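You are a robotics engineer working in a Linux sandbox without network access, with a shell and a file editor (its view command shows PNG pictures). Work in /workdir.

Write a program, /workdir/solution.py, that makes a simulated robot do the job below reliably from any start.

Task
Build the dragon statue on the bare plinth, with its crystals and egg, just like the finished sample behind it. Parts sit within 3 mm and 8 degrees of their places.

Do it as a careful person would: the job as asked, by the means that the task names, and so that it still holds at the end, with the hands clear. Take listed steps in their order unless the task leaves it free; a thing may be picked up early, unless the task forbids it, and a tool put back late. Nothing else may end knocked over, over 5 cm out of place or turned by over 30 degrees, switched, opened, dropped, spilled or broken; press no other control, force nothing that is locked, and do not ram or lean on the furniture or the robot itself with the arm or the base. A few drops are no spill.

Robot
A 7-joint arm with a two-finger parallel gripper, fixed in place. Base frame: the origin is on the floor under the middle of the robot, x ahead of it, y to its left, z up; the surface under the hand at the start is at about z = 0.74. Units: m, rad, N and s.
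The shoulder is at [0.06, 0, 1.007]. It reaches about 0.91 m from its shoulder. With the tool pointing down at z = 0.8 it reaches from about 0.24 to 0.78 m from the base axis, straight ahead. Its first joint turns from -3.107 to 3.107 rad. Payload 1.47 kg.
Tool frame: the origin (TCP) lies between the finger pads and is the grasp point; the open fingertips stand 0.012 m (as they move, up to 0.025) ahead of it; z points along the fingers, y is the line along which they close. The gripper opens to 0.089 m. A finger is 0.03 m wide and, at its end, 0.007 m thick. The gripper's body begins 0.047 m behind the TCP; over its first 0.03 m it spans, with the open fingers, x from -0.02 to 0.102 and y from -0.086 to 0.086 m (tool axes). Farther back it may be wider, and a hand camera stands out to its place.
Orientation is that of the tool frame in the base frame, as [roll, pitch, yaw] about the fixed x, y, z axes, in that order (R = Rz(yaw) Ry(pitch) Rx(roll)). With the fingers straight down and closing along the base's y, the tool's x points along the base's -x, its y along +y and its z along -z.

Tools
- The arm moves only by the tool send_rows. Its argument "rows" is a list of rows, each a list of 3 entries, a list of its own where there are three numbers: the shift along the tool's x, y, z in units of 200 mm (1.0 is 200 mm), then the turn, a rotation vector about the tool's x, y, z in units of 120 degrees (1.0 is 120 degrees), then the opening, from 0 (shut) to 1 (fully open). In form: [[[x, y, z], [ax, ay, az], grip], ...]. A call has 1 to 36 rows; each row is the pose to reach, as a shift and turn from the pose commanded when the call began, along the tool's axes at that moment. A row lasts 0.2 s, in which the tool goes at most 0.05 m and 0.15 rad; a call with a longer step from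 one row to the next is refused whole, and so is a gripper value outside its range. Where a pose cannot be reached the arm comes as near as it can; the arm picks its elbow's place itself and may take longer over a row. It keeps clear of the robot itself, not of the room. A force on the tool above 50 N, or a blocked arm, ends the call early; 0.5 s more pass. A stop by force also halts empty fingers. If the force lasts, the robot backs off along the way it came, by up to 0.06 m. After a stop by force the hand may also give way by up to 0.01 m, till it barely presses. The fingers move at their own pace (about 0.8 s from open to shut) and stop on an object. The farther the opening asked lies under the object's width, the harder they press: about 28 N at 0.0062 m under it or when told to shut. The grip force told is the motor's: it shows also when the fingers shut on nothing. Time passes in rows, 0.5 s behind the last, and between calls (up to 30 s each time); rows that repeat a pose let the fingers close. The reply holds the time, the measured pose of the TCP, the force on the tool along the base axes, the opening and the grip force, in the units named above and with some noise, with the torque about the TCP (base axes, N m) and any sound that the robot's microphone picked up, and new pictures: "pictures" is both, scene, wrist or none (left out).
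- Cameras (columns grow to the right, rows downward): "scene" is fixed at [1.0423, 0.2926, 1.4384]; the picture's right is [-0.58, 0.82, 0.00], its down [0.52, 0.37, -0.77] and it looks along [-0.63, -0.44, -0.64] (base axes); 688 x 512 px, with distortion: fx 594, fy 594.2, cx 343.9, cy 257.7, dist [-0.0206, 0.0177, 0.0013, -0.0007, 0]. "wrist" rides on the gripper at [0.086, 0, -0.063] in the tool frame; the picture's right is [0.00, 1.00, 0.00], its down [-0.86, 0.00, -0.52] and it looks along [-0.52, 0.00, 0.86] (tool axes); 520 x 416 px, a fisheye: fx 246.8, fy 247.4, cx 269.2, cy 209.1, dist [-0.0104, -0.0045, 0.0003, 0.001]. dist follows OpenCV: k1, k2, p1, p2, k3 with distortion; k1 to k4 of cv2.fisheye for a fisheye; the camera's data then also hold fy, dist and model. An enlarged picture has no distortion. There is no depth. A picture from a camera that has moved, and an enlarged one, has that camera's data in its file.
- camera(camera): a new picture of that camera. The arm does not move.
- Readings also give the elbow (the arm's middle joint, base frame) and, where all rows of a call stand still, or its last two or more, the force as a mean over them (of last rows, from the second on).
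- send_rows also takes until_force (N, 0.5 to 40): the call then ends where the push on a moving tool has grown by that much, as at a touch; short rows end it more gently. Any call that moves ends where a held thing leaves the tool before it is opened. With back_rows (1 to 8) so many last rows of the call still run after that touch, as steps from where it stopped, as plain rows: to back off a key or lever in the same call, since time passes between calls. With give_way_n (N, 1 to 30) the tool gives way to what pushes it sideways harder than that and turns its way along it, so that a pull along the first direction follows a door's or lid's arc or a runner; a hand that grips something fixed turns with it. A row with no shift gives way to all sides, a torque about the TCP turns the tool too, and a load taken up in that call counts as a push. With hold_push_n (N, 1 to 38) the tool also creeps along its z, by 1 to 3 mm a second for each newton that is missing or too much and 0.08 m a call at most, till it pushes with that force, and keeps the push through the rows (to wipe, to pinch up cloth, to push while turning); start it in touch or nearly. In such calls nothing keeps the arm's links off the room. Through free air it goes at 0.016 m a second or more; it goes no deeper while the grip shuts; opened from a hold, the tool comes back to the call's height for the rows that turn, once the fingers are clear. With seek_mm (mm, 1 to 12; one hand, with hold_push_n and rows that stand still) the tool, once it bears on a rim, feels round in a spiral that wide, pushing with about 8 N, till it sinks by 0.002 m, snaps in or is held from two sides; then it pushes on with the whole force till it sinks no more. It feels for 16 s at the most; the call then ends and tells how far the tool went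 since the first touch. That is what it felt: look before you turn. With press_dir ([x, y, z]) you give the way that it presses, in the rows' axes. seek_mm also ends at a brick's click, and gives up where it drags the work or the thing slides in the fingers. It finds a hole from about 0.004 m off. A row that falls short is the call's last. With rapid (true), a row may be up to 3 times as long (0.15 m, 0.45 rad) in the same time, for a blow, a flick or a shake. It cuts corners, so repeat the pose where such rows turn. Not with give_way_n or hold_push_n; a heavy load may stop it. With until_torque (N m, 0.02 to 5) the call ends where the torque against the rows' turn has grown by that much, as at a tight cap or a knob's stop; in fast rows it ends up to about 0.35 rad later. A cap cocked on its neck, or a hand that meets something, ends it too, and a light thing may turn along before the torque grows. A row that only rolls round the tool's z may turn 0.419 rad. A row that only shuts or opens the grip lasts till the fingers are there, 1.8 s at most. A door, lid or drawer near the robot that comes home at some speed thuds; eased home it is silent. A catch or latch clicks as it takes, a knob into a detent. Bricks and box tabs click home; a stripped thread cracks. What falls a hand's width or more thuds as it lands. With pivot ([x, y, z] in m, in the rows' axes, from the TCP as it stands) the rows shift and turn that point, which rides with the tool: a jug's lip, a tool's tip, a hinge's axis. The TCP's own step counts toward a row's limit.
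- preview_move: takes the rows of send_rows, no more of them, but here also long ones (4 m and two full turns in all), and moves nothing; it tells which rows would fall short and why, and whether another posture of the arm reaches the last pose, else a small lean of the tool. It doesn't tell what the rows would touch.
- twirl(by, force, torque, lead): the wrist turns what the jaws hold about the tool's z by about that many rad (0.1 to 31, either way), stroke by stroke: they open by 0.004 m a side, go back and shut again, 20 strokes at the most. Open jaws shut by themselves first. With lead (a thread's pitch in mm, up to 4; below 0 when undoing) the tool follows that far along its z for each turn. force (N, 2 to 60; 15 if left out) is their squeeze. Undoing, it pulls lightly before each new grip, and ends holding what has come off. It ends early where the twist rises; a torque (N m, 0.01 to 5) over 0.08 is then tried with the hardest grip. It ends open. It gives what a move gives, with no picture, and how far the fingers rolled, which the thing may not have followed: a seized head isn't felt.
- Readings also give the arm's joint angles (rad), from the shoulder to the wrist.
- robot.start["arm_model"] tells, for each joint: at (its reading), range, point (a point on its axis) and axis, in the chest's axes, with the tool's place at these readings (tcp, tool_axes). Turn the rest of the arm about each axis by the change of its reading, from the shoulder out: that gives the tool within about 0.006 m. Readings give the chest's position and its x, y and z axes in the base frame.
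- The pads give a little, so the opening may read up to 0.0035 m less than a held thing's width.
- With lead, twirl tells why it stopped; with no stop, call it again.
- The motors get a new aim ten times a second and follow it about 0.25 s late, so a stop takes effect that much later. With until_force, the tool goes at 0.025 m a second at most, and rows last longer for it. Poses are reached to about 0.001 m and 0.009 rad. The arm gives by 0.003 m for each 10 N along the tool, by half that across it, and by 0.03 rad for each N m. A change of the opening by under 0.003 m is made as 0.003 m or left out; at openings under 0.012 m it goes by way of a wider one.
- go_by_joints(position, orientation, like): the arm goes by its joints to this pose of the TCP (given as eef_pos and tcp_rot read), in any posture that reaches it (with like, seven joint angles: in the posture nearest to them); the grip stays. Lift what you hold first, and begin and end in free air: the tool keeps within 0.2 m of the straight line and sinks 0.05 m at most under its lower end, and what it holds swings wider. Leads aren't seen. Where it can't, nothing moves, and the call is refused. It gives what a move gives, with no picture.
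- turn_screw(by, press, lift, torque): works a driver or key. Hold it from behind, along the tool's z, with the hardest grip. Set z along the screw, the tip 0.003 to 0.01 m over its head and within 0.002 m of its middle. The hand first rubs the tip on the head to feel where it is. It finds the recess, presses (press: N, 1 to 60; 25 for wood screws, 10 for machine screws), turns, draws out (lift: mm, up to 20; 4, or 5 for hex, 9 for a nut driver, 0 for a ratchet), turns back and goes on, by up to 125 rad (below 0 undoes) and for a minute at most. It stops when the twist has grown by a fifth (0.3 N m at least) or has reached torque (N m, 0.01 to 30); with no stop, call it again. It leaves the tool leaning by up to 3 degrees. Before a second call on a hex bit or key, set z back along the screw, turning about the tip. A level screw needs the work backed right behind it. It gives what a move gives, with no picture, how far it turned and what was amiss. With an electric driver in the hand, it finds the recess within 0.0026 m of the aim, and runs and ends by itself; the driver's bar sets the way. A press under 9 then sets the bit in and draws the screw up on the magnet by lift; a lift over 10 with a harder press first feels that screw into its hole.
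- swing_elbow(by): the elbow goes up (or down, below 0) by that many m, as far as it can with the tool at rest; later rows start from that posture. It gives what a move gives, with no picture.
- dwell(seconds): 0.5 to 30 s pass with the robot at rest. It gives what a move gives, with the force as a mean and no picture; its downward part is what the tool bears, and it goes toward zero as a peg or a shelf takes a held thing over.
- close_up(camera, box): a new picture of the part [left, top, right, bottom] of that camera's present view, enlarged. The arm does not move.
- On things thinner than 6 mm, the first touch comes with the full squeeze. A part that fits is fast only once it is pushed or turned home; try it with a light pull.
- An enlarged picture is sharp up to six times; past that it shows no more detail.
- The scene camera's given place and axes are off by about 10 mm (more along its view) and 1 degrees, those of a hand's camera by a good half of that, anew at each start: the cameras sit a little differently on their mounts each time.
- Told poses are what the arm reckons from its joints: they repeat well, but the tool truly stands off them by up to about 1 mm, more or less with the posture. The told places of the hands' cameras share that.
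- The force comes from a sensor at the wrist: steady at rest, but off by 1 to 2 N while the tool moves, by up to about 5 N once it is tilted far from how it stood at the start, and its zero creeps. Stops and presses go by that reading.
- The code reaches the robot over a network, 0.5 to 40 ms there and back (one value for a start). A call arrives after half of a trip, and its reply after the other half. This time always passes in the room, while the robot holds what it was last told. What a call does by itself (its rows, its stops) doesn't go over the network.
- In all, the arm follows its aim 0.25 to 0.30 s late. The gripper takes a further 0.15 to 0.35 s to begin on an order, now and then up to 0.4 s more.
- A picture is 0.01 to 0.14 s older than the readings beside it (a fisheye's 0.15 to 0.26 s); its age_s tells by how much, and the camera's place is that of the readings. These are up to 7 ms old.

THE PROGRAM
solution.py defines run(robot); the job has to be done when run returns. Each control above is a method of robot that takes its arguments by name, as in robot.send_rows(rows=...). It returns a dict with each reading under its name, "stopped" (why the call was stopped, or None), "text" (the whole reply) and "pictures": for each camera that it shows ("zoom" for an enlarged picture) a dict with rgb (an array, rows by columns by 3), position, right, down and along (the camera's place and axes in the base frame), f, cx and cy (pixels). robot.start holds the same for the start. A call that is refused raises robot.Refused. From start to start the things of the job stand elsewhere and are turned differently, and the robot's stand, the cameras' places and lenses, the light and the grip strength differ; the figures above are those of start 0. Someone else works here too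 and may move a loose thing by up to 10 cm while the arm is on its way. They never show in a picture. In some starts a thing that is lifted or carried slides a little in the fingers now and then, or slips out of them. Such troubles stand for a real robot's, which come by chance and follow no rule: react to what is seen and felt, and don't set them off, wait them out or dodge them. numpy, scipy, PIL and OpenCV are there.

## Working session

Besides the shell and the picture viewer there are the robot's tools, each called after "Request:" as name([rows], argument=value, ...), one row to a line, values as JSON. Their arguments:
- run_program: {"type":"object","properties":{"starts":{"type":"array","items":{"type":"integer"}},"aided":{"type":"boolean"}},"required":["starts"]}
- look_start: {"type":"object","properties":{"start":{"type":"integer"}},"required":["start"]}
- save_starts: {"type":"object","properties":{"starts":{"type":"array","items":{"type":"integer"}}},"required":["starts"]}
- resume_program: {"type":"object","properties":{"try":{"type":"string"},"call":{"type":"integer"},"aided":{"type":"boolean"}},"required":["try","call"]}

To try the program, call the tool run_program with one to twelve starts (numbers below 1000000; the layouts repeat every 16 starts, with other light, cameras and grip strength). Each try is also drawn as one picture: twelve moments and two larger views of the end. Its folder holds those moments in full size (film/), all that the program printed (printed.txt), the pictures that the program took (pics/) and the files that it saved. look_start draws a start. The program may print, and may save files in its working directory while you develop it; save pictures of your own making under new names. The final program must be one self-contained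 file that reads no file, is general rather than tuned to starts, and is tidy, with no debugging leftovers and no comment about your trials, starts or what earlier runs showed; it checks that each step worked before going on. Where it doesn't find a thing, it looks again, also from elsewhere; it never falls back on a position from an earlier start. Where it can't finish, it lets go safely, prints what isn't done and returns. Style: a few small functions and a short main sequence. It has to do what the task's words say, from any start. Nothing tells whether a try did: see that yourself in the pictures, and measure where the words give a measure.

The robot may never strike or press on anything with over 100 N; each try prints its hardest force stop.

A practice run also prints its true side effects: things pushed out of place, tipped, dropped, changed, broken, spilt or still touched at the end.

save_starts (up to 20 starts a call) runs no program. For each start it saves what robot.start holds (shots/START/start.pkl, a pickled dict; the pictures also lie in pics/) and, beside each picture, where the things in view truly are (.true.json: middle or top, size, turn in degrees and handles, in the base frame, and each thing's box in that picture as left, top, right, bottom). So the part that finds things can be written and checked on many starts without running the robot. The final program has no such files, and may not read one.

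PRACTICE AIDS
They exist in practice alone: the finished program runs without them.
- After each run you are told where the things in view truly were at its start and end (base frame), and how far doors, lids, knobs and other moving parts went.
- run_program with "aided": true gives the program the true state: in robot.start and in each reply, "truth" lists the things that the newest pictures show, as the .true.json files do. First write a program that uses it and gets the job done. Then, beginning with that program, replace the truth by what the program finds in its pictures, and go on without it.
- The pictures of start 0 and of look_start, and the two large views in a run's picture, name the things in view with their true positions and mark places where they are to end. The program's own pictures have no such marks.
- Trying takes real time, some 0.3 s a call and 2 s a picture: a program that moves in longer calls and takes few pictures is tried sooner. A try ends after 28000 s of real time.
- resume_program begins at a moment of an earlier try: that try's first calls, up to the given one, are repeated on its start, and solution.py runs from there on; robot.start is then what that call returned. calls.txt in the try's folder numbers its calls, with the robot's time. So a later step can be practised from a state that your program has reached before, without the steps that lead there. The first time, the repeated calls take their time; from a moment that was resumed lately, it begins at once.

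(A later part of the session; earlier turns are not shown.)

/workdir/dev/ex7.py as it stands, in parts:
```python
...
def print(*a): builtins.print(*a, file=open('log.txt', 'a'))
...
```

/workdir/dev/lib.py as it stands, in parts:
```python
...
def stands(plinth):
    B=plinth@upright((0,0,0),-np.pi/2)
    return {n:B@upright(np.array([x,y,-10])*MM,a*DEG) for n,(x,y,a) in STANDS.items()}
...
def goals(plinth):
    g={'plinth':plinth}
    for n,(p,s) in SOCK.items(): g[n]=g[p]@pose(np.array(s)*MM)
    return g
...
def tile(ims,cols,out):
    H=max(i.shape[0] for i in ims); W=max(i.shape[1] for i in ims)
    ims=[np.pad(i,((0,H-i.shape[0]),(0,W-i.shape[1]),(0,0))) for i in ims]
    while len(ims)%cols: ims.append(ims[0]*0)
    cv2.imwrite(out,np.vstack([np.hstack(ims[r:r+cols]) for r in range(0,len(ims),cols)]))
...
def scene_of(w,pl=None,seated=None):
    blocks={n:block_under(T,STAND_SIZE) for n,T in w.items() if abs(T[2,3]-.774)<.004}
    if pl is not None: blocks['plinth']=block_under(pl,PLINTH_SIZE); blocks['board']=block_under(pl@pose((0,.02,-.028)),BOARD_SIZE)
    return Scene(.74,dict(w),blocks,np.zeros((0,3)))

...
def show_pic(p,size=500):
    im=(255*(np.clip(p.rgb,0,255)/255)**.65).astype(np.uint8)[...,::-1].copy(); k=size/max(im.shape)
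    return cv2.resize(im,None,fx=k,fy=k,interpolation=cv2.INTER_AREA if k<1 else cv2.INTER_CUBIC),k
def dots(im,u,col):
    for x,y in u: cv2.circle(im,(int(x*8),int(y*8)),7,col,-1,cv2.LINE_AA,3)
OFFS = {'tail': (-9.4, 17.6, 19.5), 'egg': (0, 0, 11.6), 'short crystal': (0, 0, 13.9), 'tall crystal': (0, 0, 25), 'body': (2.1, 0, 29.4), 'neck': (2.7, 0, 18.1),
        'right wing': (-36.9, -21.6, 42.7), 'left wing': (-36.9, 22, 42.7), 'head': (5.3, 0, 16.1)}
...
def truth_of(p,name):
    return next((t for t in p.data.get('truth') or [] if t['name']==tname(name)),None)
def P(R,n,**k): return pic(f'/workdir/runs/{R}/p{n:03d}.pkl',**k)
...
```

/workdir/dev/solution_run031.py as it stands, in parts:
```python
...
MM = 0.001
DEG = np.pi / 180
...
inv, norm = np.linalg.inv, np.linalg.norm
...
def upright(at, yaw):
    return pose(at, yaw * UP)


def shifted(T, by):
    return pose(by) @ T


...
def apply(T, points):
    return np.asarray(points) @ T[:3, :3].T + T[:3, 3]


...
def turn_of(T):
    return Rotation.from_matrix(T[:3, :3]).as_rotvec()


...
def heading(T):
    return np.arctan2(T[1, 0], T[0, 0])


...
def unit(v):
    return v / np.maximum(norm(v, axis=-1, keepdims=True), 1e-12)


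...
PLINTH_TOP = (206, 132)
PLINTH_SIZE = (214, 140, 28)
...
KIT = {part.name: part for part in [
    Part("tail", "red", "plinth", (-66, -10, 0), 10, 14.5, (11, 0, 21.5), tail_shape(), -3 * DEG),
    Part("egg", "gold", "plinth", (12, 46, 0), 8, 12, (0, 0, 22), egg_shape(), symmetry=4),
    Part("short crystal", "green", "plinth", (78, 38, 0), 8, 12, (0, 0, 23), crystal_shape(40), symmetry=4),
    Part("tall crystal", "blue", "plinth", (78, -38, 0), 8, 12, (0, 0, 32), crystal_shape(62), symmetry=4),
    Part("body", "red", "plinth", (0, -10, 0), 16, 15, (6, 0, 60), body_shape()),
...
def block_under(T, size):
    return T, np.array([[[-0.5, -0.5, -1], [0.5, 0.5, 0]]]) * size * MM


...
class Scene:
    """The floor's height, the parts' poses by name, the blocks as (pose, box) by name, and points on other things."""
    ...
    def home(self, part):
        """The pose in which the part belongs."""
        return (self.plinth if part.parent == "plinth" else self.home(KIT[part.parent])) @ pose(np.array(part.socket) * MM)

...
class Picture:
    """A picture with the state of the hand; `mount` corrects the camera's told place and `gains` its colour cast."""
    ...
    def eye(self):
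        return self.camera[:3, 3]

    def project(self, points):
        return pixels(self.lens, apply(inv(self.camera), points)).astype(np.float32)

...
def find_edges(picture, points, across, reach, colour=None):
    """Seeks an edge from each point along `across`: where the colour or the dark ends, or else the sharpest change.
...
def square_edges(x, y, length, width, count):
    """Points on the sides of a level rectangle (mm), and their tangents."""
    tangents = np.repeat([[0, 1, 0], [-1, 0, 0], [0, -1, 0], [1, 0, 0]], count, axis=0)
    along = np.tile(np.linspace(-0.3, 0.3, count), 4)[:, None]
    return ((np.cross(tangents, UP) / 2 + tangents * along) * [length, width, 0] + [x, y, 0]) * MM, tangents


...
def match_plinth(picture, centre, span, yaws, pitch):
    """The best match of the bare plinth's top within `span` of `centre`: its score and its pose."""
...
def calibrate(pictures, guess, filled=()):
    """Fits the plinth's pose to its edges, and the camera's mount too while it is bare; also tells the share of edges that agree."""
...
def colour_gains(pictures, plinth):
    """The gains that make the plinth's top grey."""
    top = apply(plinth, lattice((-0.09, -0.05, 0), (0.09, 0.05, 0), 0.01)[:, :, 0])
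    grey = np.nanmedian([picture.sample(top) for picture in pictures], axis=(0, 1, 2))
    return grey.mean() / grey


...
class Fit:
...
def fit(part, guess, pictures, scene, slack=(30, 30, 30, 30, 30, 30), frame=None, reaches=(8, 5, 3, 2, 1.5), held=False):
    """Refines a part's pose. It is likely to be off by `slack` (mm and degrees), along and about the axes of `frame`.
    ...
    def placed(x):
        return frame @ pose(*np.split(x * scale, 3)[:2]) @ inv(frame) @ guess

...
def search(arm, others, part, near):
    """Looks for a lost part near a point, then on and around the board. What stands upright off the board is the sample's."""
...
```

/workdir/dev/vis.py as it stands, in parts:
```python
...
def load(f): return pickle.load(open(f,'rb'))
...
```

View /workdir/v/sheet.png

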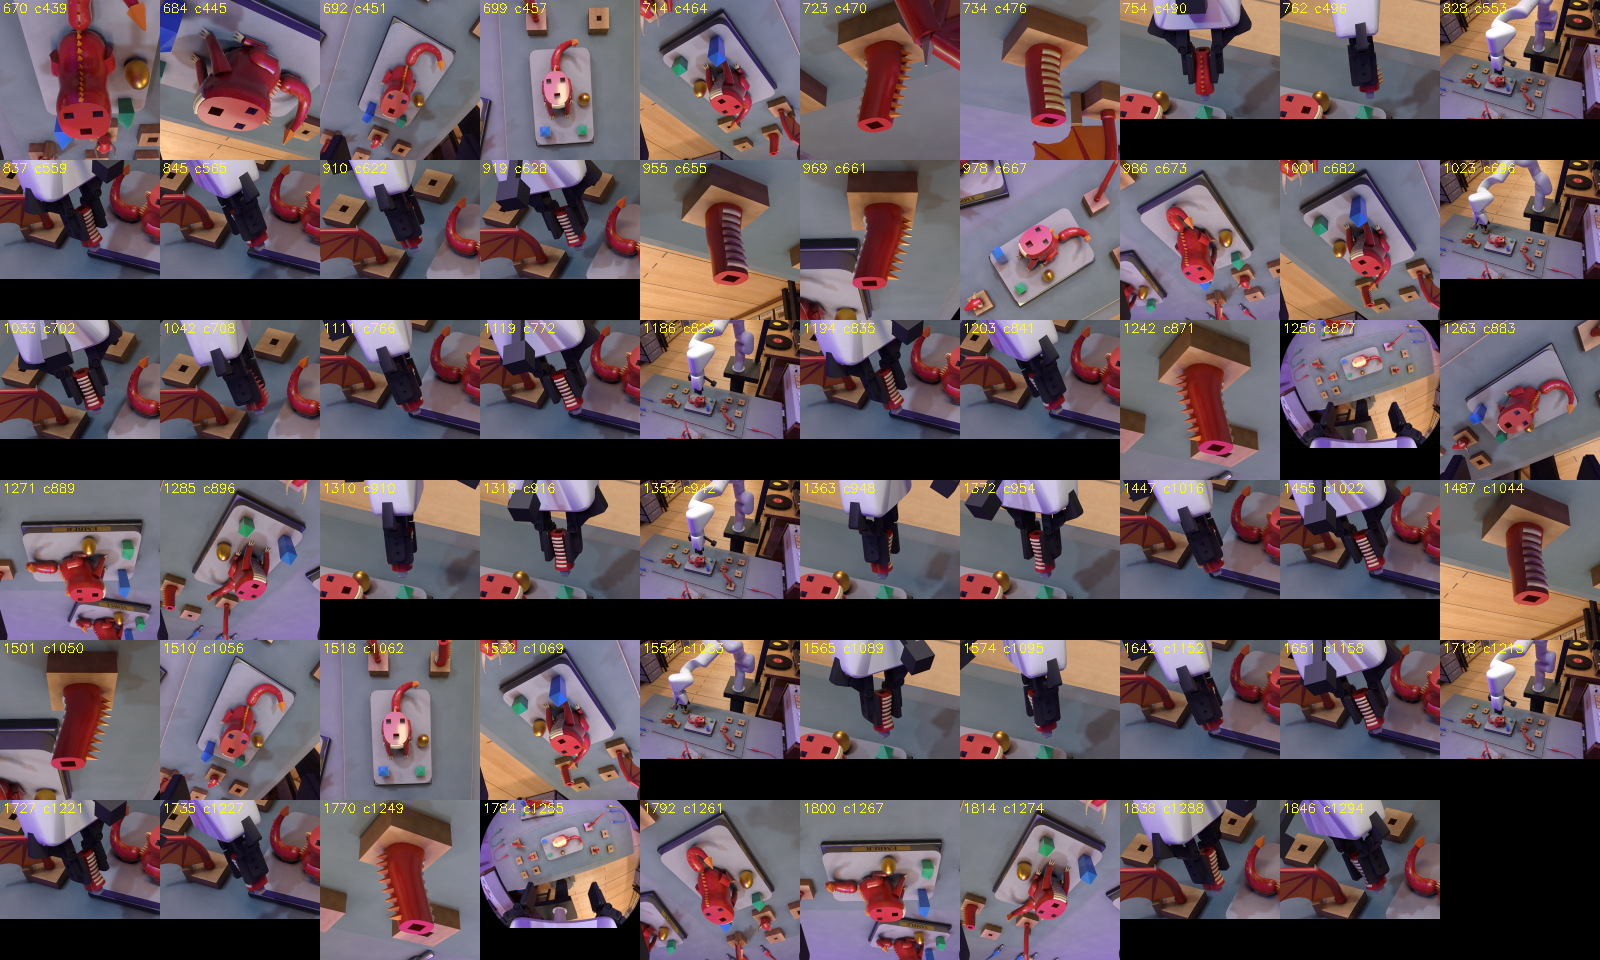

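```bash
cd /workdir; sed -n 395,560p runs/031_start139/calls.txt | awk '{printf "%s:%s:%s  ", $1,$2,substr($4,1,5)} END{print ""}'; python3 dev/sheet.py 031_start139 540 720 1 6 260
```

```text
395:622.6:dwell  396:625.4:send_  397:626.1:send_  398:627.2:dwell  399:628.0:send_  400:629.2:send_  401:630.0:send_  402:631.1:send_  403:631.9:send_  404:633.0:dwell  405:633.7:send_  406:634.8:send_  407:635.7:send_  408:636.8:send_  409:637.6:send_  410:638.6:dwell  411:639.4:send_  412:640.8:send_  413:642.0:send_  414:643.4:send_  415:644.1:send_  416:645.2:dwell  417:645.9:send_  418:647.3:send_  419:648.1:send_  420:649.1:dwell  421:649.9:send_  422:651.2:send_  423:652.1:send_  424:653.2:dwell  425:654.0:send_  426:655.6:send_  427:656.4:send_  428:657.4:dwell  429:658.2:send_  430:659.4:send_  431:661.5:send_  432:662.5:dwell  433:663.3:send_  434:664.5:send_  435:665.9:send_  436:667.1:send_  437:669.4:send_  438:670.4:dwell  439:670.4:close  440:674.2:send_  441:675.3:dwell  442:675.3:close  443:682.7:send_  444:683.7:dwell  445:683.8:close  446:686.9:send_  447:687.9:dwell  448:688.0:camer  449:690.6:send_  450:691.6:dwell  451:691.6:close  452:694.4:send_  453:695.5:dwell  454:695.5:close  455:698.1:send_  456:699.1:dwell  457:699.1:close  458:702.9:send_  459:704.0:dwell  460:704.0:close  461:711.8:send_  462:712.8:send_  463:713.8:dwell  464:713.8:close  465:716.6:send_  466:717.6:dwell  467:717.7:close  468:721.9:send_  469:722.9:dwell  470:723.0:close  471:727.6:send_  472:728.6:dwell  473:728.6:close  474:732.4:send_  475:733.5:dwell  476:733.5:close  477:737.2:send_  478:739.8:send_  479:740.8:dwell  480:741.6:send_  481:742.6:dwell  482:744.0:send_  483:745.0:dwell  484:745.8:send_  485:747.2:send_  486:748.2:dwell  487:748.3:camer  488:752.5:send_  489:753.5:dwell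  490:753.5:close  491:756.7:send_  492:757.8:dwell  493:757.8:close  494:761.0:send_  495:762.0:dwell  496:762.1:close  497:765.3:send_  498:766.3:dwell  499:766.3:close  500:772.4:send_  501:774.2:send_  502:775.2:dwell  503:776.0:send_  504:777.1:dwell  505:779.2:send_  506:780.0:send_  507:781.0:dwell  508:781.8:send_  509:783.0:send_  510:783.8:send_  511:784.6:send_  512:785.6:dwell  513:786.4:send_  514:787.4:dwell  515:789.5:send_  516:790.3:send_  517:791.3:dwell  518:792.1:send_  519:793.3:send_  520:794.1:send_  521:794.9:send_  522:795.9:dwell  523:796.7:send_  524:797.7:dwell  525:799.9:send_  526:800.7:send_  527:801.7:dwell  528:802.5:send_  529:803.7:send_  530:804.5:send_  531:805.3:send_  532:806.3:dwell  533:807.1:send_  534:808.1:dwell  535:810.4:send_  536:811.2:send_  537:812.2:dwell  538:813.0:send_  539:814.2:send_  540:815.0:send_  541:815.8:send_  542:816.8:dwell  543:817.6:send_  544:818.6:dwell  545:821.0:send_  546:821.8:send_  547:822.8:dwell  548:823.6:send_  549:824.9:send_  550:825.7:send_  551:827.1:send_  552:828.1:dwell  553:828.1:camer  554:831.3:send_  555:832.3:dwell  556:832.3:close  557:835.5:send_  558:836.5:dwell  559:836.6:close  560:839.8:send_  
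601 601
19
```

View /workdir/v/sheet.png

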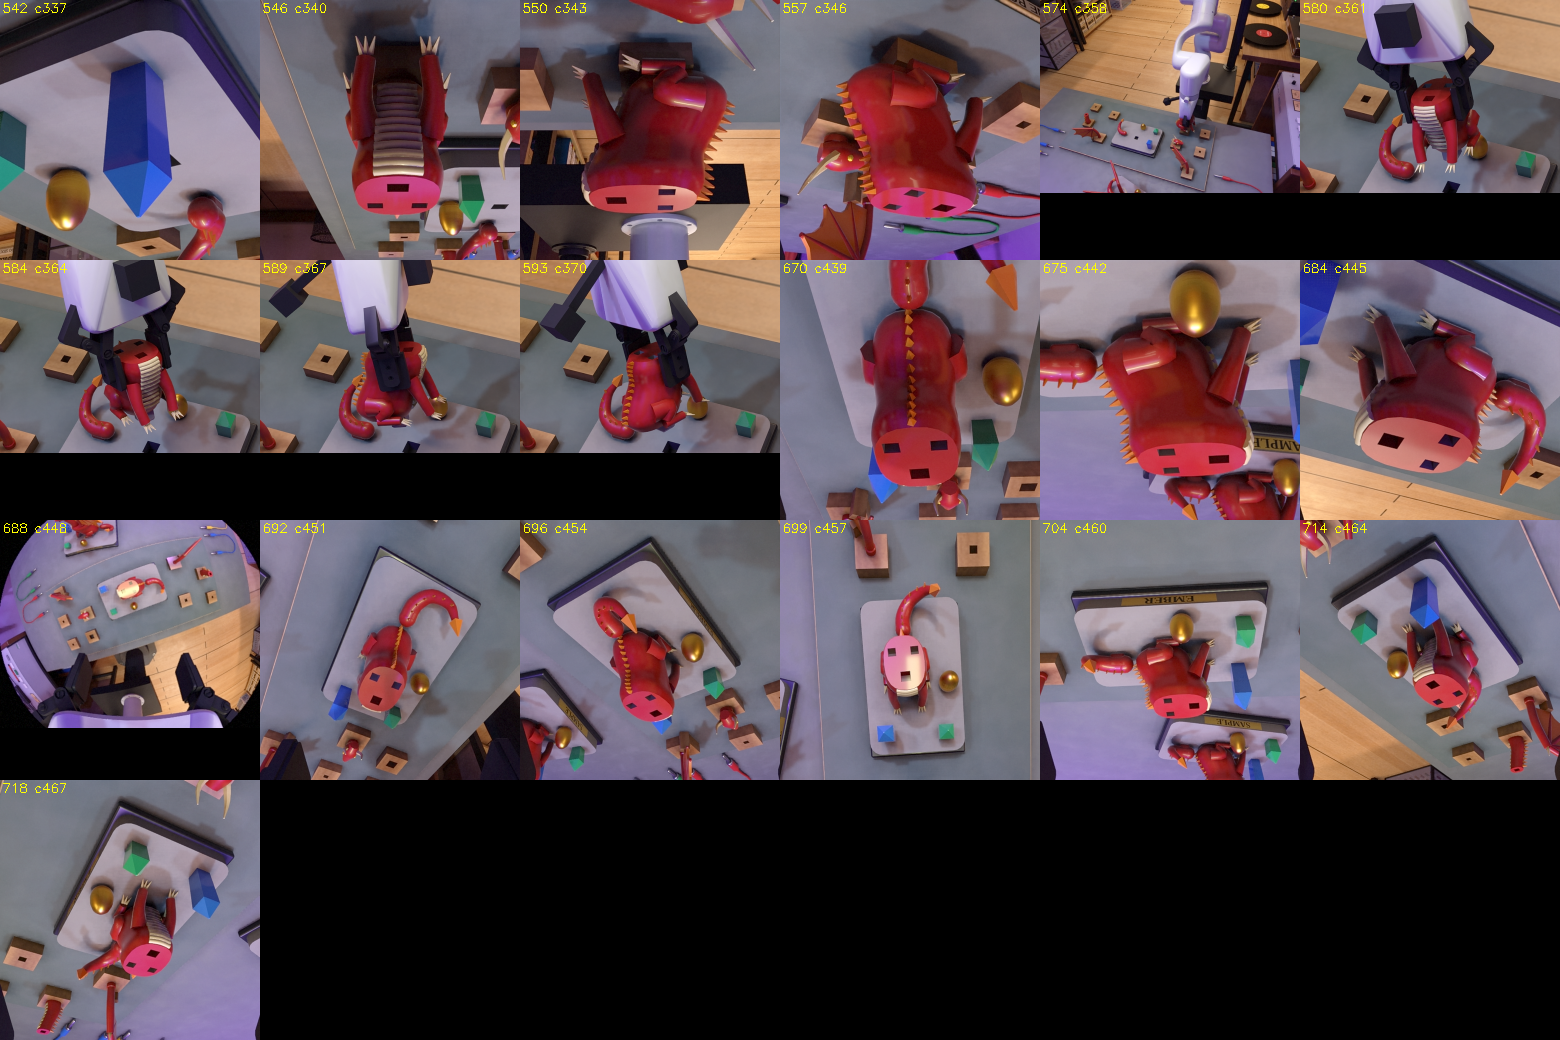

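```bash
cd /workdir; cat > dev/rlib.py <<'E'
exec(open('/workdir/dev/plib.py').read())
import json
def run_pics(run):
    R='/workdir/runs/'+run
    fs=sorted((f for f in glob.glob(R+'/pics/*.png') if not os.path.basename(f).startswith('000_')),key=lambda f:int(os.path.basename(f).split('_')[0]))
    calls=[l.split() for l in open(R+'/calls.txt') if l.split()[-1] in('camera','close_up')]
    return {int(c[0]):(f,float(c[1])) for f,c in zip(fs,calls)}
def rpic(f,mount=np.eye(4),gains=1):
    d=json.load(open(f[:-3]+'json')); d['rgb']=cv2.imread(f)[...,::-1]
    p=Picture(d,np.eye(4),.089,mount,gains); p.tcp=shifted(np.eye(4),(0,0,5)); return p
E
cat > dev/t70.py <<'E'
exec(open('/workdir/dev/rlib.py').read())
I=run_pics('031_start139')
print([(c,int(t),os.path.basename(f)[-8:-4]) for c,(f,t) in I.items() if t<230])
ps=[rpic(I[c][0]) for c in I if 130<I[c][1]<175 and 'zoom' in I[c][0]][:8]
pl,mount,share=calibrate(ps,upright((.59,-.19,.784),np.pi/2)); print(pl[:3,3],heading(pl)/DEG,share)
gains=colour_gains(ps,pl)
def scene_at(pl):
    g=goals(pl); return Scene(.74,{n:g[n] for n in('tail','egg','short crystal','tall crystal')},{'plinth':block_under(pl,PLINTH_SIZE)},np.zeros((0,3)))
for a,b,names in [(665,686,None),(690,720,None),(975,1010,None),(1260,1290,None),(1505,1540,None),(1790,1820,None)]:
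    ps=[rpic(f,mount,gains) for c,(f,t) in I.items() if a<t<b and 'zoom' in f]
    if len(ps)>3:
        pl2,_,sh=calibrate(ps,pl,list(KIT)[:5]); print(' plinth',pl2[:3,3]/MM,heading(pl2)/DEG,sh)
    else: pl2=pl
    sc=scene_at(pl2); r=fit(KIT['body'],sc.home(KIT['body']),ps,sc,slack=(20,20,20,15,15,5)); d=inv(sc.home(KIT['body']))@r.pose
    print(a,len(ps),'%.2f'%r.share,d[:3,3]/MM,turn_of(d)/DEG,'neck socket off',apply(d,[.021,0,.074])/MM-[21,0,74])
E
python3 dev/t70.py
```

```text
[(3, 7, 'rist'), (6, 10, 'zoom'), (9, 13, 'zoom'), (12, 18, 'zoom'), (15, 22, 'zoom'), (19, 32, 'zoom'), (22, 36, 'zoom'), (25, 41, 'rist'), (28, 44, 'rist'), (31, 48, 'rist'), (34, 54, 'rist'), (39, 60, 'rist'), (42, 63, 'rist'), (45, 68, 'rist'), (48, 72, 'rist'), (51, 76, 'rist'), (54, 80, 'rist'), (59, 86, 'rist'), (63, 96, 'rist'), (66, 117, 'rist'), (69, 120, 'rist'), (72, 124, 'rist'), (75, 127, 'rist'), (78, 132, 'rist'), (81, 135, 'zoom'), (84, 138, 'rist'), (87, 141, 'rist'), (90, 148, 'zoom'), (92, 149, 'zoom'), (95, 153, 'zoom'), (98, 158, 'zoom'), (101, 163, 'zoom'), (114, 181, 'cene'), (117, 186, 'zoom'), (120, 190, 'zoom'), (123, 194, 'zoom'), (126, 198, 'zoom')]
[ 0.59 -0.19  0.77] 90.51916094942992 0.3506944444444444
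665 3 0.47 [ 3.53  6.91 -1.36] [ 3.17  0.65 -0.34] neck socket off [ 4.36  2.7  -1.72]
 plinth [ 585.2  -189.23  770.56] 89.85095892114686 0.5092592592592593
690 6 0.49 [ 1.66  0.88 -1.03] [ 0.54 -1.85  5.9 ] neck socket off [-0.81  2.21 -0.39]
 plinth [ 588.35 -188.45  770.09] 90.16952346109248 0.5416666666666666
975 6 0.45 [ 1.47  2.51 -0.26] [-0.33 -2.55  6.25] neck socket off [-1.98  5.04  0.59]
 plinth [ 585.63 -187.87  773.32] 90.27624685286573 0.38333333333333336
1260 5 0.48 [ 0.71  0.22 -3.62] [ 0.24 -2.25  6.26] neck socket off [-2.31  2.04 -2.85]
 plinth [ 585.44 -189.58  771.75] 89.85948989291599 0.39814814814814814
1505 6 0.48 [ 1.88  0.55 -1.91] [ 0.49 -2.07  6.48] neck socket off [-0.89  2.13 -1.2 ]
 plinth [ 584.93 -187.99  773.69] 89.27362492450267 0.4166666666666667
1790 5 0.48 [-0.81  0.6  -4.28] [ 0.2  -0.65  5.42] neck socket off [-1.73  2.29 -4.05]
```

```bash
cd /workdir; python3 - <<'E'
s=open('dev/t70.py').read()
s=s.replace("print([(c,int(t),os.path.basename(f)[-8:-4]) for c,(f,t) in I.items() if t<230])\n","")
s=s.replace("ps=[rpic(I[c][0]) for c in I if 130<I[c][1]<175 and 'zoom' in I[c][0]][:8]\n","ps=[rpic(I[c][0]) for c in I if 6<=c<=22]\npl,mount,share=calibrate(ps,upright((.59,-.19,.784),np.pi/2)); print(pl[:3,3]/MM,heading(pl)/DEG,share)\nps=[rpic(I[c][0],mount) for c in I if 66<=c<=87]\n")
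s=s.replace("print(pl[:3,3],heading","print(pl[:3,3]/MM,heading")
open('dev/t70.py','w').write(s)
E
python3 dev/t70.py
```

```text
[ 588.43 -189.71  783.48] 89.99050861700533 0.9947916666666666
[ 588.64 -189.6   783.41] 90.0523082771656 0.9973958333333334
665 3 0.84 [2.46 2.69 0.38] [0.05 0.52 3.28] neck socket off [3.09 3.84 0.19]
 plinth [ 585.18 -186.86  783.72] 91.86503499610014 0.5648148148148148
690 6 0.76 [ 0.65 -0.6  -0.09] [-0.01 -0.54  1.07] neck socket off [-0.05 -0.2   0.1 ]
 plinth [ 585.5  -188.04  783.81] 91.75314700653325 0.6157407407407407
975 6 0.72 [ 1.43 -1.   -0.24] [-0.44 -0.62  1.  ] neck socket off [ 0.62 -0.08 -0.02]
 plinth [ 585.63 -186.82  784.01] 91.78483796096123 0.5111111111111111
1260 5 0.73 [ 0.28 -0.74 -0.22] [-0.12 -0.43  0.35] neck socket off [-0.28 -0.46 -0.07]
 plinth [ 585.29 -187.02  783.75] 91.8491778913149 0.5509259259259259
1505 6 0.79 [ 0.51 -0.56 -0.13] [ 0.08 -0.51  0.44] neck socket off [-0.16 -0.51  0.06]
 plinth [ 586.63 -186.8   783.54] 91.75722682474546 0.5944444444444444
1790 5 0.73 [0.22 0.43 0.15] [ 0.32 -0.21  0.16] neck socket off [-0.06  0.07  0.23]
```

```bash
cd /workdir; cat > dev/t71.py <<'E'
exec(open('/workdir/dev/rlib.py').read())
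I=run_pics('031_start139')
ps=[rpic(I[c][0]) for c in I if 6<=c<=22]
pl,mount,share=calibrate(ps,upright((.59,-.19,.784),np.pi/2))
ps=[rpic(I[c][0],mount) for c in I if 66<=c<=87]
pl,mount,share=calibrate(ps,pl); gains=colour_gains(ps,pl)
ps=[rpic(f,mount,gains) for c,(f,t) in I.items() if 690<t<720 and 'zoom' in f]
filled=list(KIT)[:5]
yaws=heading(pl)+np.arange(-45,46,5)*DEG
for p in ps:
    s,T=match_plinth(p,pl[:3,3],0.03,heading(pl)+np.arange(-4,4.1,1)*DEG,MM); print('%.2f'%s,T[:3,3]/MM,heading(T)/DEG)
pl2,_,sh=calibrate(ps,pl,filled); print(pl2[:3,3]/MM,heading(pl2)/DEG,sh)
pl3,_,sh=calibrate(ps,pl2,filled); print(pl3[:3,3]/MM,heading(pl3)/DEG,sh)
ims=[]
for p in ps:
    im,k=show_pic(p,520); pts,tan=square_edges(0,0,*PLINTH_TOP,9); placed=apply(pl2,pts)
    found,clear=find_edges(p,placed,unit(np.cross(tan@pl2[:3,:3].T,placed-p.eye)),1.2*MM)
    ok=clear&(norm(found-placed,axis=1)<.6*MM)
    dots(im,p.project(placed[ok])*k,(0,255,0)); dots(im,p.project(placed[~ok])*k,(0,0,255)); ims.append(im)
tile(ims,3,'/workdir/v/a.png')
E
python3 dev/t71.py
```

```text
0.35 [ 585.64 -187.6   783.4 ] 92.05327842772523
0.25 [ 584.64 -186.6   783.4 ] 92.05327842772523
0.38 [ 584.64 -186.6   783.4 ] 92.05327842772523
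0.20 [ 585.64 -185.6   783.4 ] 92.05327842772523
0.24 [ 586.64 -188.6   783.4 ] 92.05327842772523
0.22 [ 587.64 -186.6   783.4 ] 92.05327842772523
[ 585.2  -186.86  783.72] 91.8660012320371 0.5694444444444444
[ 585.19 -186.86  783.72] 91.8678575525929 0.5694444444444444
```

View /workdir/v/a.png

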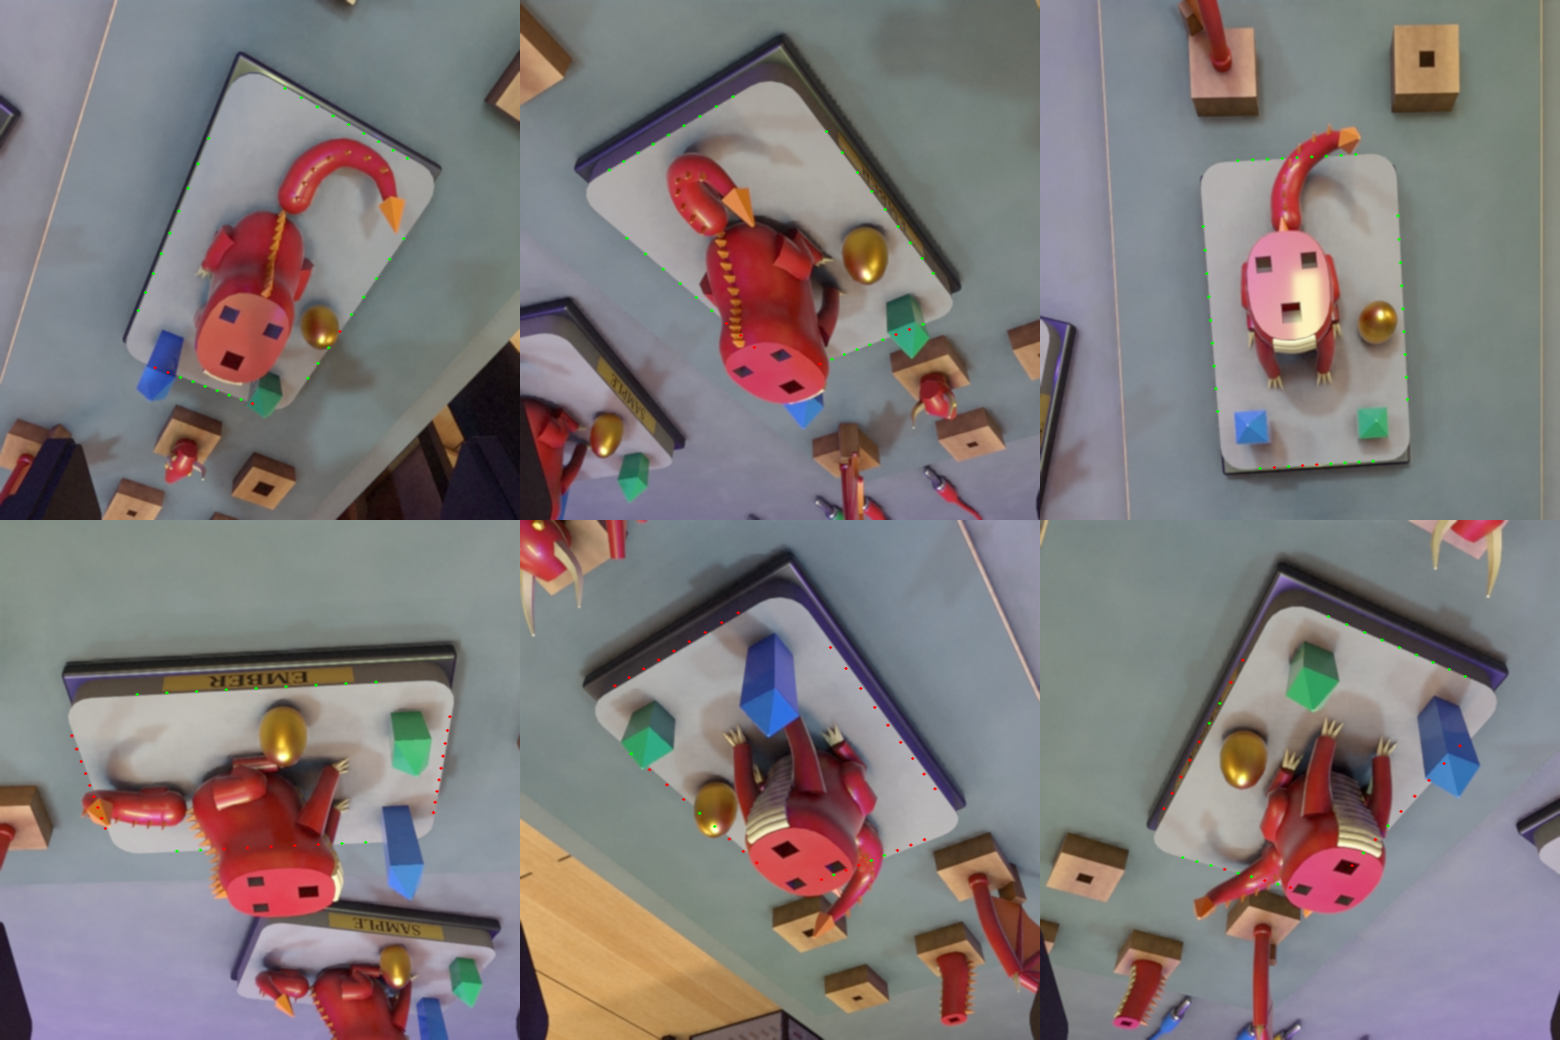

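```bash
cd /workdir; cat > dev/t72.py <<'E'
exec(open('/workdir/dev/rlib.py').read())
run=sys.argv[1]; I=run_pics(run); x,y=map(float,sys.argv[2:4])
def mstr(m): return f'{m[:3,3]/MM} {turn_of(m)/DEG}'
ps=[rpic(I[c][0]) for c in list(I)[1:7]]
pl,mount,share=calibrate(ps,upright((x,y,.784),np.pi/2)); print('first',pl[:3,3]/MM,heading(pl)/DEG,mstr(mount),share)
m1=mount
ps=[rpic(I[c][0],mount) for c in list(I)[19:27]]
pl,mount,share=calibrate(ps,pl); gains=colour_gains(ps,pl); print('second',pl[:3,3]/MM,heading(pl)/DEG,mstr(mount),share)
ps=[rpic(I[c][0],mount) for c in list(I)[1:7]]
pl_,_,share=calibrate(ps,pl,list(KIT)[:5]); print('first pictures, second mount',pl_[:3,3]/MM,heading(pl_)/DEG,share)
_ps=plinth_sockets
for a,b in [(690,720),(975,1010),(1260,1290),(1505,1540),(1790,1820)]:
    for m in (m1,mount):
        ps=[rpic(f,m,gains) for c,(f,t) in I.items() if a<t<b and 'zoom' in f]
        p2,_,sh=calibrate(ps,pl,list(KIT)[:5]); print(a,'fixed',p2[:3,3]/MM,'%.2f %.2f'%(heading(p2)/DEG,sh))
    plinth_sockets=lambda filled=(): []
    p2,m,sh=calibrate(ps,p2); print(a,'free ',p2[:3,3]/MM,'%.2f %.2f'%(heading(p2)/DEG,sh),mstr(m))
    plinth_sockets=_ps
E
python3 dev/t72.py 031_start139 .59 -.19
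```

```text
first [ 588.43 -189.71  783.48] 89.99050861700533 [-0.33 -4.6  -5.94] [-0.35  0.82 -0.13] 0.9947916666666666
second [ 588.64 -189.6   783.4 ] 90.05327842772522 [-1.75 -4.19 -5.88] [-0.33  1.2  -0.09] 0.99609375
first pictures, second mount [ 587.98 -189.89  783.98] 90.01580177493285 0.6296296296296297
690 fixed [ 585.98 -187.26  783.41] 91.79 0.83
690 fixed [ 585.2  -186.86  783.72] 91.87 0.57
690 free  [ 586.16 -187.37  782.22] 91.88 0.83 [-0.7  -6.18 -4.56] [-0.48  0.85 -0.21]
975 fixed [ 586.14 -187.53  783.4 ] 91.73 0.88
975 fixed [ 585.5  -188.03  783.82] 91.76 0.61
975 free  [ 586.13 -187.5   783.29] 91.71 0.87 [-0.76 -3.85 -5.64] [-0.22  0.87 -0.07]
1260 fixed [ 586.1  -187.45  783.53] 91.74 0.84
1260 fixed [ 585.64 -186.82  784.  ] 91.79 0.52
1260 free  [ 586.19 -187.45  783.01] 91.71 0.84 [-1.78 -4.56 -5.31] [-0.29  1.02 -0.01]
1505 fixed [ 586.13 -187.5   783.41] 91.77 0.85
1505 fixed [ 585.29 -187.02  783.75] 91.85 0.55
1505 free  [ 586.23 -187.57  782.34] 91.84 0.86 [-0.84 -5.74 -4.63] [-0.42  0.89 -0.17]
1790 fixed [ 586.38 -187.68  783.42] 91.76 0.82
1790 fixed [ 586.63 -186.8   783.54] 91.76 0.59
1790 free  [ 586.51 -187.61  782.24] 92.09 0.84 [-2.48 -6.16 -4.69] [-0.46  1.15 -0.36]
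```

```bash
cd /workdir; head -30 runs/030_start120/log.txt; cat > dev/t73.py <<'E'
exec(open('/workdir/dev/plib.py').read())
import re
from multiprocessing import Pool
def one(R):
    L=open(f'runs/{R}/log.txt').read().split('\n'); out=[R]
    far=[P(R,n,mount=np.eye(4),gains=1) for n in range(2,8)]
    tr=[t for t in far[0].data['truth'] if 'plinth' in t['name']][0]; true=np.array(tr['centre'])+[0,0,.014]
    pl,m1,s1=calibrate(far,upright(true,np.pi/2))
    near=[P(R,n,mount=m1) for n in range(20,28)]
    p2,m2,s2=calibrate(near,pl)
    both=[P(R,n,mount=m1) for n in list(range(20,28))+list(range(2,8))]
    p3,m3,s3=calibrate(both,pl)
    res={}
    for tag,p,m,s in (('far',pl,m1,s1),('near',p2,m2,s2),('both',p3,m3,s3)):
        sf=calibrate([P(R,n,mount=m) for n in range(2,8)],pl,['tail'])[2]; sn=calibrate([P(R,n,mount=m) for n in range(20,28)],pl,['tail'])[2]
        errs=[];shs=[]
        st=stands(p); g=goals(p); w=dict(st)
        for l in L:
            k=re.search(r'locate (.*?) (\d\.\d\d) .* p(\d+) \(',l)
            if 'INJECT' in l: break
            if not k: continue
            name,n=k[1],int(k[3]); ps=[P(R,j,mount=m) for j in range(n-2,n+1)]; t=truth_of(ps[-1],name); part=KIT[name]
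            if not t: continue
            T=min((st[name],g[name]),key=lambda T:norm(T[:3,3]-t['centre'])); w[name]=T
            r=fit(part,T,ps,scene_of({a:b for a,b in w.items() if a!=name},p),slack=(20,20,20,15,15,5))
            errs.append((apply(r.pose,np.array(OFFS[name])*MM)-t['centre'])/MM); shs.append(r.share)
        errs=np.array(errs); res[tag]=(np.sqrt(((errs-errs.mean(0))**2).mean(0)),np.mean(shs),sf,sn)
        out.append(f'  {tag:5s} {(p[:3,3]-true)/MM} s {s:.2f} far {sf:.2f} near {sn:.2f} mount {m[:3,3]/MM} {turn_of(m)/DEG} | n {len(errs)} mean {errs.mean(0)} sd {res[tag][0]} share {np.mean(shs):.3f}')
    return '\n'.join(out)
with Pool(5) as pool:
    for s in pool.imap(one,[os.path.basename(f) for f in sorted(glob.glob('runs/030*'))]): print(s)
E
OMP_NUM_THREADS=1 timeout 550 python3 dev/t73.py; nproc
```

```text
   7.6 match_plinth 0.57 [ 643. -187.  784.] 90.0 (0.1s)
  33.4 calibrate [ 639.2 -189.6  783.8] 89.97 mount [  2.7   9.4 -11. ] [ 0.1  0.4 -1. ] share 1.00 (1.0s)
  90.3 survey tail:1.7 egg:2.2 short crystal:0.7 tall crystal:1.2 body:1.5 neck:1.6 right wing:1.8 left wing:2.3 head:1.5 clutter 7521 (19.0s)
 135.7 calibrate [ 639.2 -189.6  783.7] 89.94 mount [  2.    9.3 -11. ] [ 0.   0.5 -0.9] share 1.00 (1.4s)
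 141.9 calibrate [ 680.5 -326.9  576.5] 92.62 mount [158.8 211.4  44.5] [ 0.4 -2.5 -1.4] share 1.00 (0.2s)
 143.2 calibrate [ 557.3 -229.3  680.9] 90.71 mount [-23.5 128.4 -19.1] [ 0.4 -1.  -0.3] share 1.00 (0.2s)
 143.2 ==== tail call 88
 157.4 locate tail 0.93 [ 549.6 -359.2  774. ] yaw 90 tilt 0.2 | err [-1.   0.4  0.5] true yaw -90.0 tilt 0 age 0 p32 (1.0s)
 157.4 plan goal cost 0.0 rise 0 lean 0 roll 1.2 width 20.0 risk 0.0 ()  | pick lean 0 roll 1.0 of 58 (0.1s)
 175.0 pick True opening 19.6 of 20.0 call 105 (0.1s)
 194.7 fit_in_hand 0.91 322 tip [-2.4  0.3 -0.2] turn [-0.7 -6.8 -0.6] open 19.6 [ 645.7 -192.9  852.7] yaw -179 tilt 17.2 | err [-0.1 -0.4 -0.9] true yaw 1.0 tilt 18 age 0 k1 (0.2s)
 194.7 plan goal cost 1.0 rise 2 lean 7 roll 1.2 width 19.6 risk 0.0 []  (0.0s)
 216.7 sink 0.4 (0.0s)
 220.4 plug_in True (0.1s)
 241.5 locate tail 0.94 [ 649.4 -255.7  783.6] yaw 90 tilt 0.3 | err [-1.1  0.   0.2] true yaw -90.0 tilt 0 age 0 p40 (0.4s)
 241.5   seated True [-0.1 -0.3 -0.1] [ 0.2  0.1 -0.1] call 149
 241.5 ==== egg call 149
 260.6 locate egg 0.80 [529.3 105.4 773.6] yaw 90 tilt 0.6 | err [-0.8  0.5  0.2] true yaw -90.0 tilt 0 age 0 p43 (0.5s)
 260.6 plan goal cost 0.0 rise 0 lean 0 roll -1.9 width 24.9 risk 0.0 ()  | pick lean 0 roll -1.3 of 116 (0.1s)
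 277.0 pick True opening 25.5 of 24.9 call 168 (0.1s)
 297.0 fit_in_hand 0.89 101 tip [0.1 0.1 0.3] turn [-0.3  1.1 -0. ] open 25.5 [ 634.5 -193.6  830.3] yaw -19 tilt 12.0 | err [0.2 0.1 0.6] true yaw 161.0 tilt 13 age 0 k2 (0.2s)
 297.0 plan goal cost 0.0 rise 0 lean 1 roll -1.9 width 25.5 risk 0.0 []  (0.0s)
 316.0 sink 0.0 (0.0s)
 319.6 plug_in True (0.0s)
 338.7 locate egg 0.94 [ 593.1 -177.1  783.9] yaw 90 tilt 0.9 | err [-1.1  0.8  0.5] true yaw -90.0 tilt 0 age 0 p51 (0.4s)
 338.7   seated True [0.4 0.1 0.2] [-0.8 -0.3 -0.2] call 208
 338.7 ==== short crystal call 208
 352.9 locate short crystal 0.94 [629.  100.4 774.6] yaw 89 tilt 0.4 | err [-0.9  0.4  0.5] true yaw -90.0 tilt 0 age 0 p54 (0.4s)
 352.9 plan goal cost 0.0 rise 0 lean 0 roll -0.2 width 19.2 risk 0.0 ()  | pick lean 0 roll 0.2 of 116 (0.0s)
 366.1 pick True opening 18.5 of 19.2 call 225 (0.0s)
030_start120
  far   [-0.83  0.43 -0.21] s 1.00 far 1.00 near 1.00 mount [  2.72   9.37 -11.03] [ 0.05  0.37 -0.97] | n 9 mean [-0.92  0.39  0.25] sd [0.26 0.25 0.17] share 0.881
  near  [-0.79  0.42 -0.25] s 1.00 far 1.00 near 1.00 mount [  2.05   9.26 -10.98] [ 0.01  0.49 -0.9 ] | n 9 mean [-0.87  0.45  0.32] sd [0.19 0.23 0.14] share 0.892
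  both  [-0.82  0.43 -0.22] s 1.00 far 1.00 near 1.00 mount [  2.26   9.52 -11.04] [ 0.07  0.44 -0.93] | n 9 mean [-0.87  0.44  0.35] sd [0.2  0.22 0.14] share 0.891
030_start121
  far   [ 0.01 -1.03 -0.82] s 0.99 far 1.00 near 1.00 mount [ 6.44  5.71 -2.77] [0.1  0.45 0.48] | n 9 mean [-0.1  -0.85 -0.11] sd [0.37 0.25 0.12] share 0.913
  near  [-0.07 -1.03 -0.48] s 1.00 far 1.00 near 1.00 mount [ 7.34  5.69 -3.28] [0.01 0.28 0.63] | n 9 mean [-0.1  -0.97  0.24] sd [0.38 0.31 0.14] share 0.906
  both  [-0.01 -1.   -0.56] s 1.00 far 1.00 near 1.00 mount [ 7.16  5.96 -3.19] [0.11 0.34 0.5 ] | n 9 mean [-0.11 -0.96  0.17] sd [0.37 0.32 0.14] share 0.905
030_start122
  far   [ 0.49 -1.25 -1.21] s 1.00 far 1.00 near 0.96 mount [3.26 2.06 2.29] [-0.07 -0.24 -0.1 ] | n 9 mean [ 0.15 -1.2  -0.71] sd [0.25 0.5  0.17] share 0.894
  near  [ 0.35 -1.36  0.2 ] s 1.00 far 0.89 near 1.00 mount [3.91 3.31 0.85] [-0.07 -0.38  0.12] | n 9 mean [ 0.08 -1.29  0.87] sd [0.3  0.49 0.22] share 0.890
  both  [ 0.41 -1.29 -0.45] s 0.99 far 1.00 near 0.99 mount [3.81 3.21 1.36] [ 0.03 -0.33 -0.05] | n 9 mean [ 0.06 -1.31  0.26] sd [0.26 0.5  0.22] share 0.890
030_start123
  far   [ 0.65 -1.79 -0.44] s 0.90 far 0.90 near 0.79 mount [ 0.84 -4.48 -0.42] [ 0.29 -0.58  0.54] | n 11 mean [ 0.81 -0.91  0.03] sd [1.13 1.16 0.33] share 0.688
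  near  [ 1.03 -0.99 -1.16] s 0.96 far 0.66 near 0.97 mount [-0.13 -4.57 -0.05] [ 0.3  -0.59  0.61] | n 11 mean [ 0.94 -0.77 -0.21] sd [0.68 0.49 0.15] share 0.889
  both  [ 0.88 -1.3  -0.53] s 0.91 far 0.86 near 0.95 mount [-1.33 -3.71 -0.44] [ 0.41 -0.23  0.34] | n 11 mean [ 0.91 -0.75  0.39] sd [0.65 0.52 0.18] share 0.880
030_start124
  far   [-0.84 -0.94  0.82] s 1.00 far 1.00 near 0.99 mount [-1.55  0.98  1.24] [-0.18  0.37  0.28] | n 11 mean [-0.78 -0.72  1.39] sd [0.32 0.3  0.14] share 0.899
  near  [-0.69 -0.77  1.63] s 1.00 far 1.00 near 1.00 mount [-0.76  1.23  0.46] [-0.26  0.23  0.32] | n 11 mean [-0.8  -0.82  2.13] sd [0.38 0.31 0.16] share 0.884
  both  [-0.74 -0.85  1.51] s 1.00 far 1.00 near 1.00 mount [-0.93  1.44  0.56] [-0.18  0.27  0.31] | n 11 mean [-0.79 -0.81  2.01] sd [0.36 0.31 0.15] share 0.884
030_start125
  far   [-1.16  0.09 -0.14] s 0.99 far 0.99 near 0.98 mount [ 4.27  3.56 19.01] [ 0.49 -0.57 -0.04] | n 11 mean [-1.37 -0.28  0.39] sd [0.23 0.17 0.17] share 0.894
  near  [-1.09 -0.01 -0.35] s 1.00 far 0.81 near 1.00 mount [ 4.49  2.91 19.09] [ 0.33 -0.5  -0.15] | n 11 mean [-1.34 -0.27  0.19] sd [0.23 0.35 0.16] share 0.872
  both  [-1.14  0.02 -0.25] s 1.00 far 0.99 near 1.00 mount [ 5.11  3.39 19.04] [ 0.46 -0.71 -0.06] | n 11 mean [-1.33 -0.33  0.24] sd [0.26 0.33 0.18] share 0.881
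030_start126
  far   [-1.58 -0.67 -0.04] s 0.99 far 0.99 near 0.98 mount [-3.64  1.23 11.25] [-0.09  0.06  0.06] | n 9 mean [-1.42 -0.98  0.18] sd [0.38 0.37 0.18] share 0.900
  near  [-1.6  -1.11 -0.01] s 0.99 far 0.97 near 0.99 mount [-2.69  1.6  10.73] [-0.13 -0.15  0.35] | n 9 mean [-1.44 -1.12  0.85] sd [0.38 0.42 0.2 ] share 0.898
  both  [-1.57 -0.95 -0.1 ] s 0.98 far 0.99 near 0.99 mount [-3.03  2.07 10.92] [ 0.03 -0.04  0.17] | n 9 mean [-1.49 -1.09  0.73] sd [0.36 0.41 0.2 ] share 0.894
030_start127
  far   [-0.26  1.86 -0.71] s 1.00 far 1.00 near 0.99 mount [-3.71 -3.77 -2.46] [0.13 0.18 0.3 ] | n 9 mean [-0.28  1.56 -0.46] sd [0.38 0.26 0.21] share 0.895
  near  [-0.3   1.78 -0.7 ] s 0.99 far 0.73 near 0.99 mount [-2.51 -3.51 -2.52] [ 0.13 -0.14  0.53] | n 9 mean [-0.33  1.57 -0.17] sd [0.31 0.24 0.19] share 0.891
  both  [-0.26  1.82 -0.71] s 0.99 far 1.00 near 0.99 mount [-3.54 -3.32 -2.52] [0.19 0.15 0.33] | n 9 mean [-0.27  1.55 -0.2 ] sd [0.39 0.27 0.23] share 0.890
030_start128
  far   [ 1.13 -0.82 -0.43] s 0.99 far 1.00 near 0.98 mount [ 6.74 -1.3  -3.94] [ 0.05 -0.53  0.32] | n 9 mean [ 1.22 -0.91 -0.25] sd [0.57 0.44 0.18] share 0.738
  near  [ 1.1  -0.72 -0.59] s 1.00 far 0.99 near 1.00 mount [ 6.52 -0.7  -3.97] [ 0.12 -0.57  0.58] | n 9 mean [ 1.18 -0.79  0.1 ] sd [0.51 0.27 0.13] share 0.891
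  both  [ 1.1  -0.77 -0.29] s 1.00 far 1.00 near 1.00 mount [ 6.15 -0.27 -4.22] [ 0.2  -0.45  0.42] | n 9 mean [ 1.17 -0.79  0.32] sd [0.49 0.28 0.15] share 0.882
030_start129
  far   [ 0.4  -0.68 -1.11] s 1.00 far 1.00 near 0.99 mount [4.19 2.73 3.14] [-0.01 -0.12  0.4 ] | n 9 mean [ 0.48 -0.89 -0.47] sd [0.44 0.25 0.15] share 0.909
  near  [ 0.52 -0.6  -0.56] s 1.00 far 0.96 near 0.99 mount [4.22 3.32 2.72] [ 0.01 -0.07  0.41] | n 9 mean [ 0.45 -0.95  0.23] sd [0.51 0.32 0.15] share 0.893
  both  [ 0.45 -0.64 -0.76] s 1.00 far 1.00 near 1.00 mount [4.61 3.32 2.85] [ 0.05 -0.19  0.41] | n 9 mean [ 0.46 -0.95  0.05] sd [0.5  0.32 0.15] share 0.896
2
```

```bash
cd /workdir; python3 dev/sheet.py 031_start134 430 1000 1 12 130; cp v/sheet.png v/s134.png;  python3 dev/sheet.py 031_start131 640 1450 1 12 130; cp v/sheet.png v/s131.png
```

```text
195 195
80
206 206
99
```

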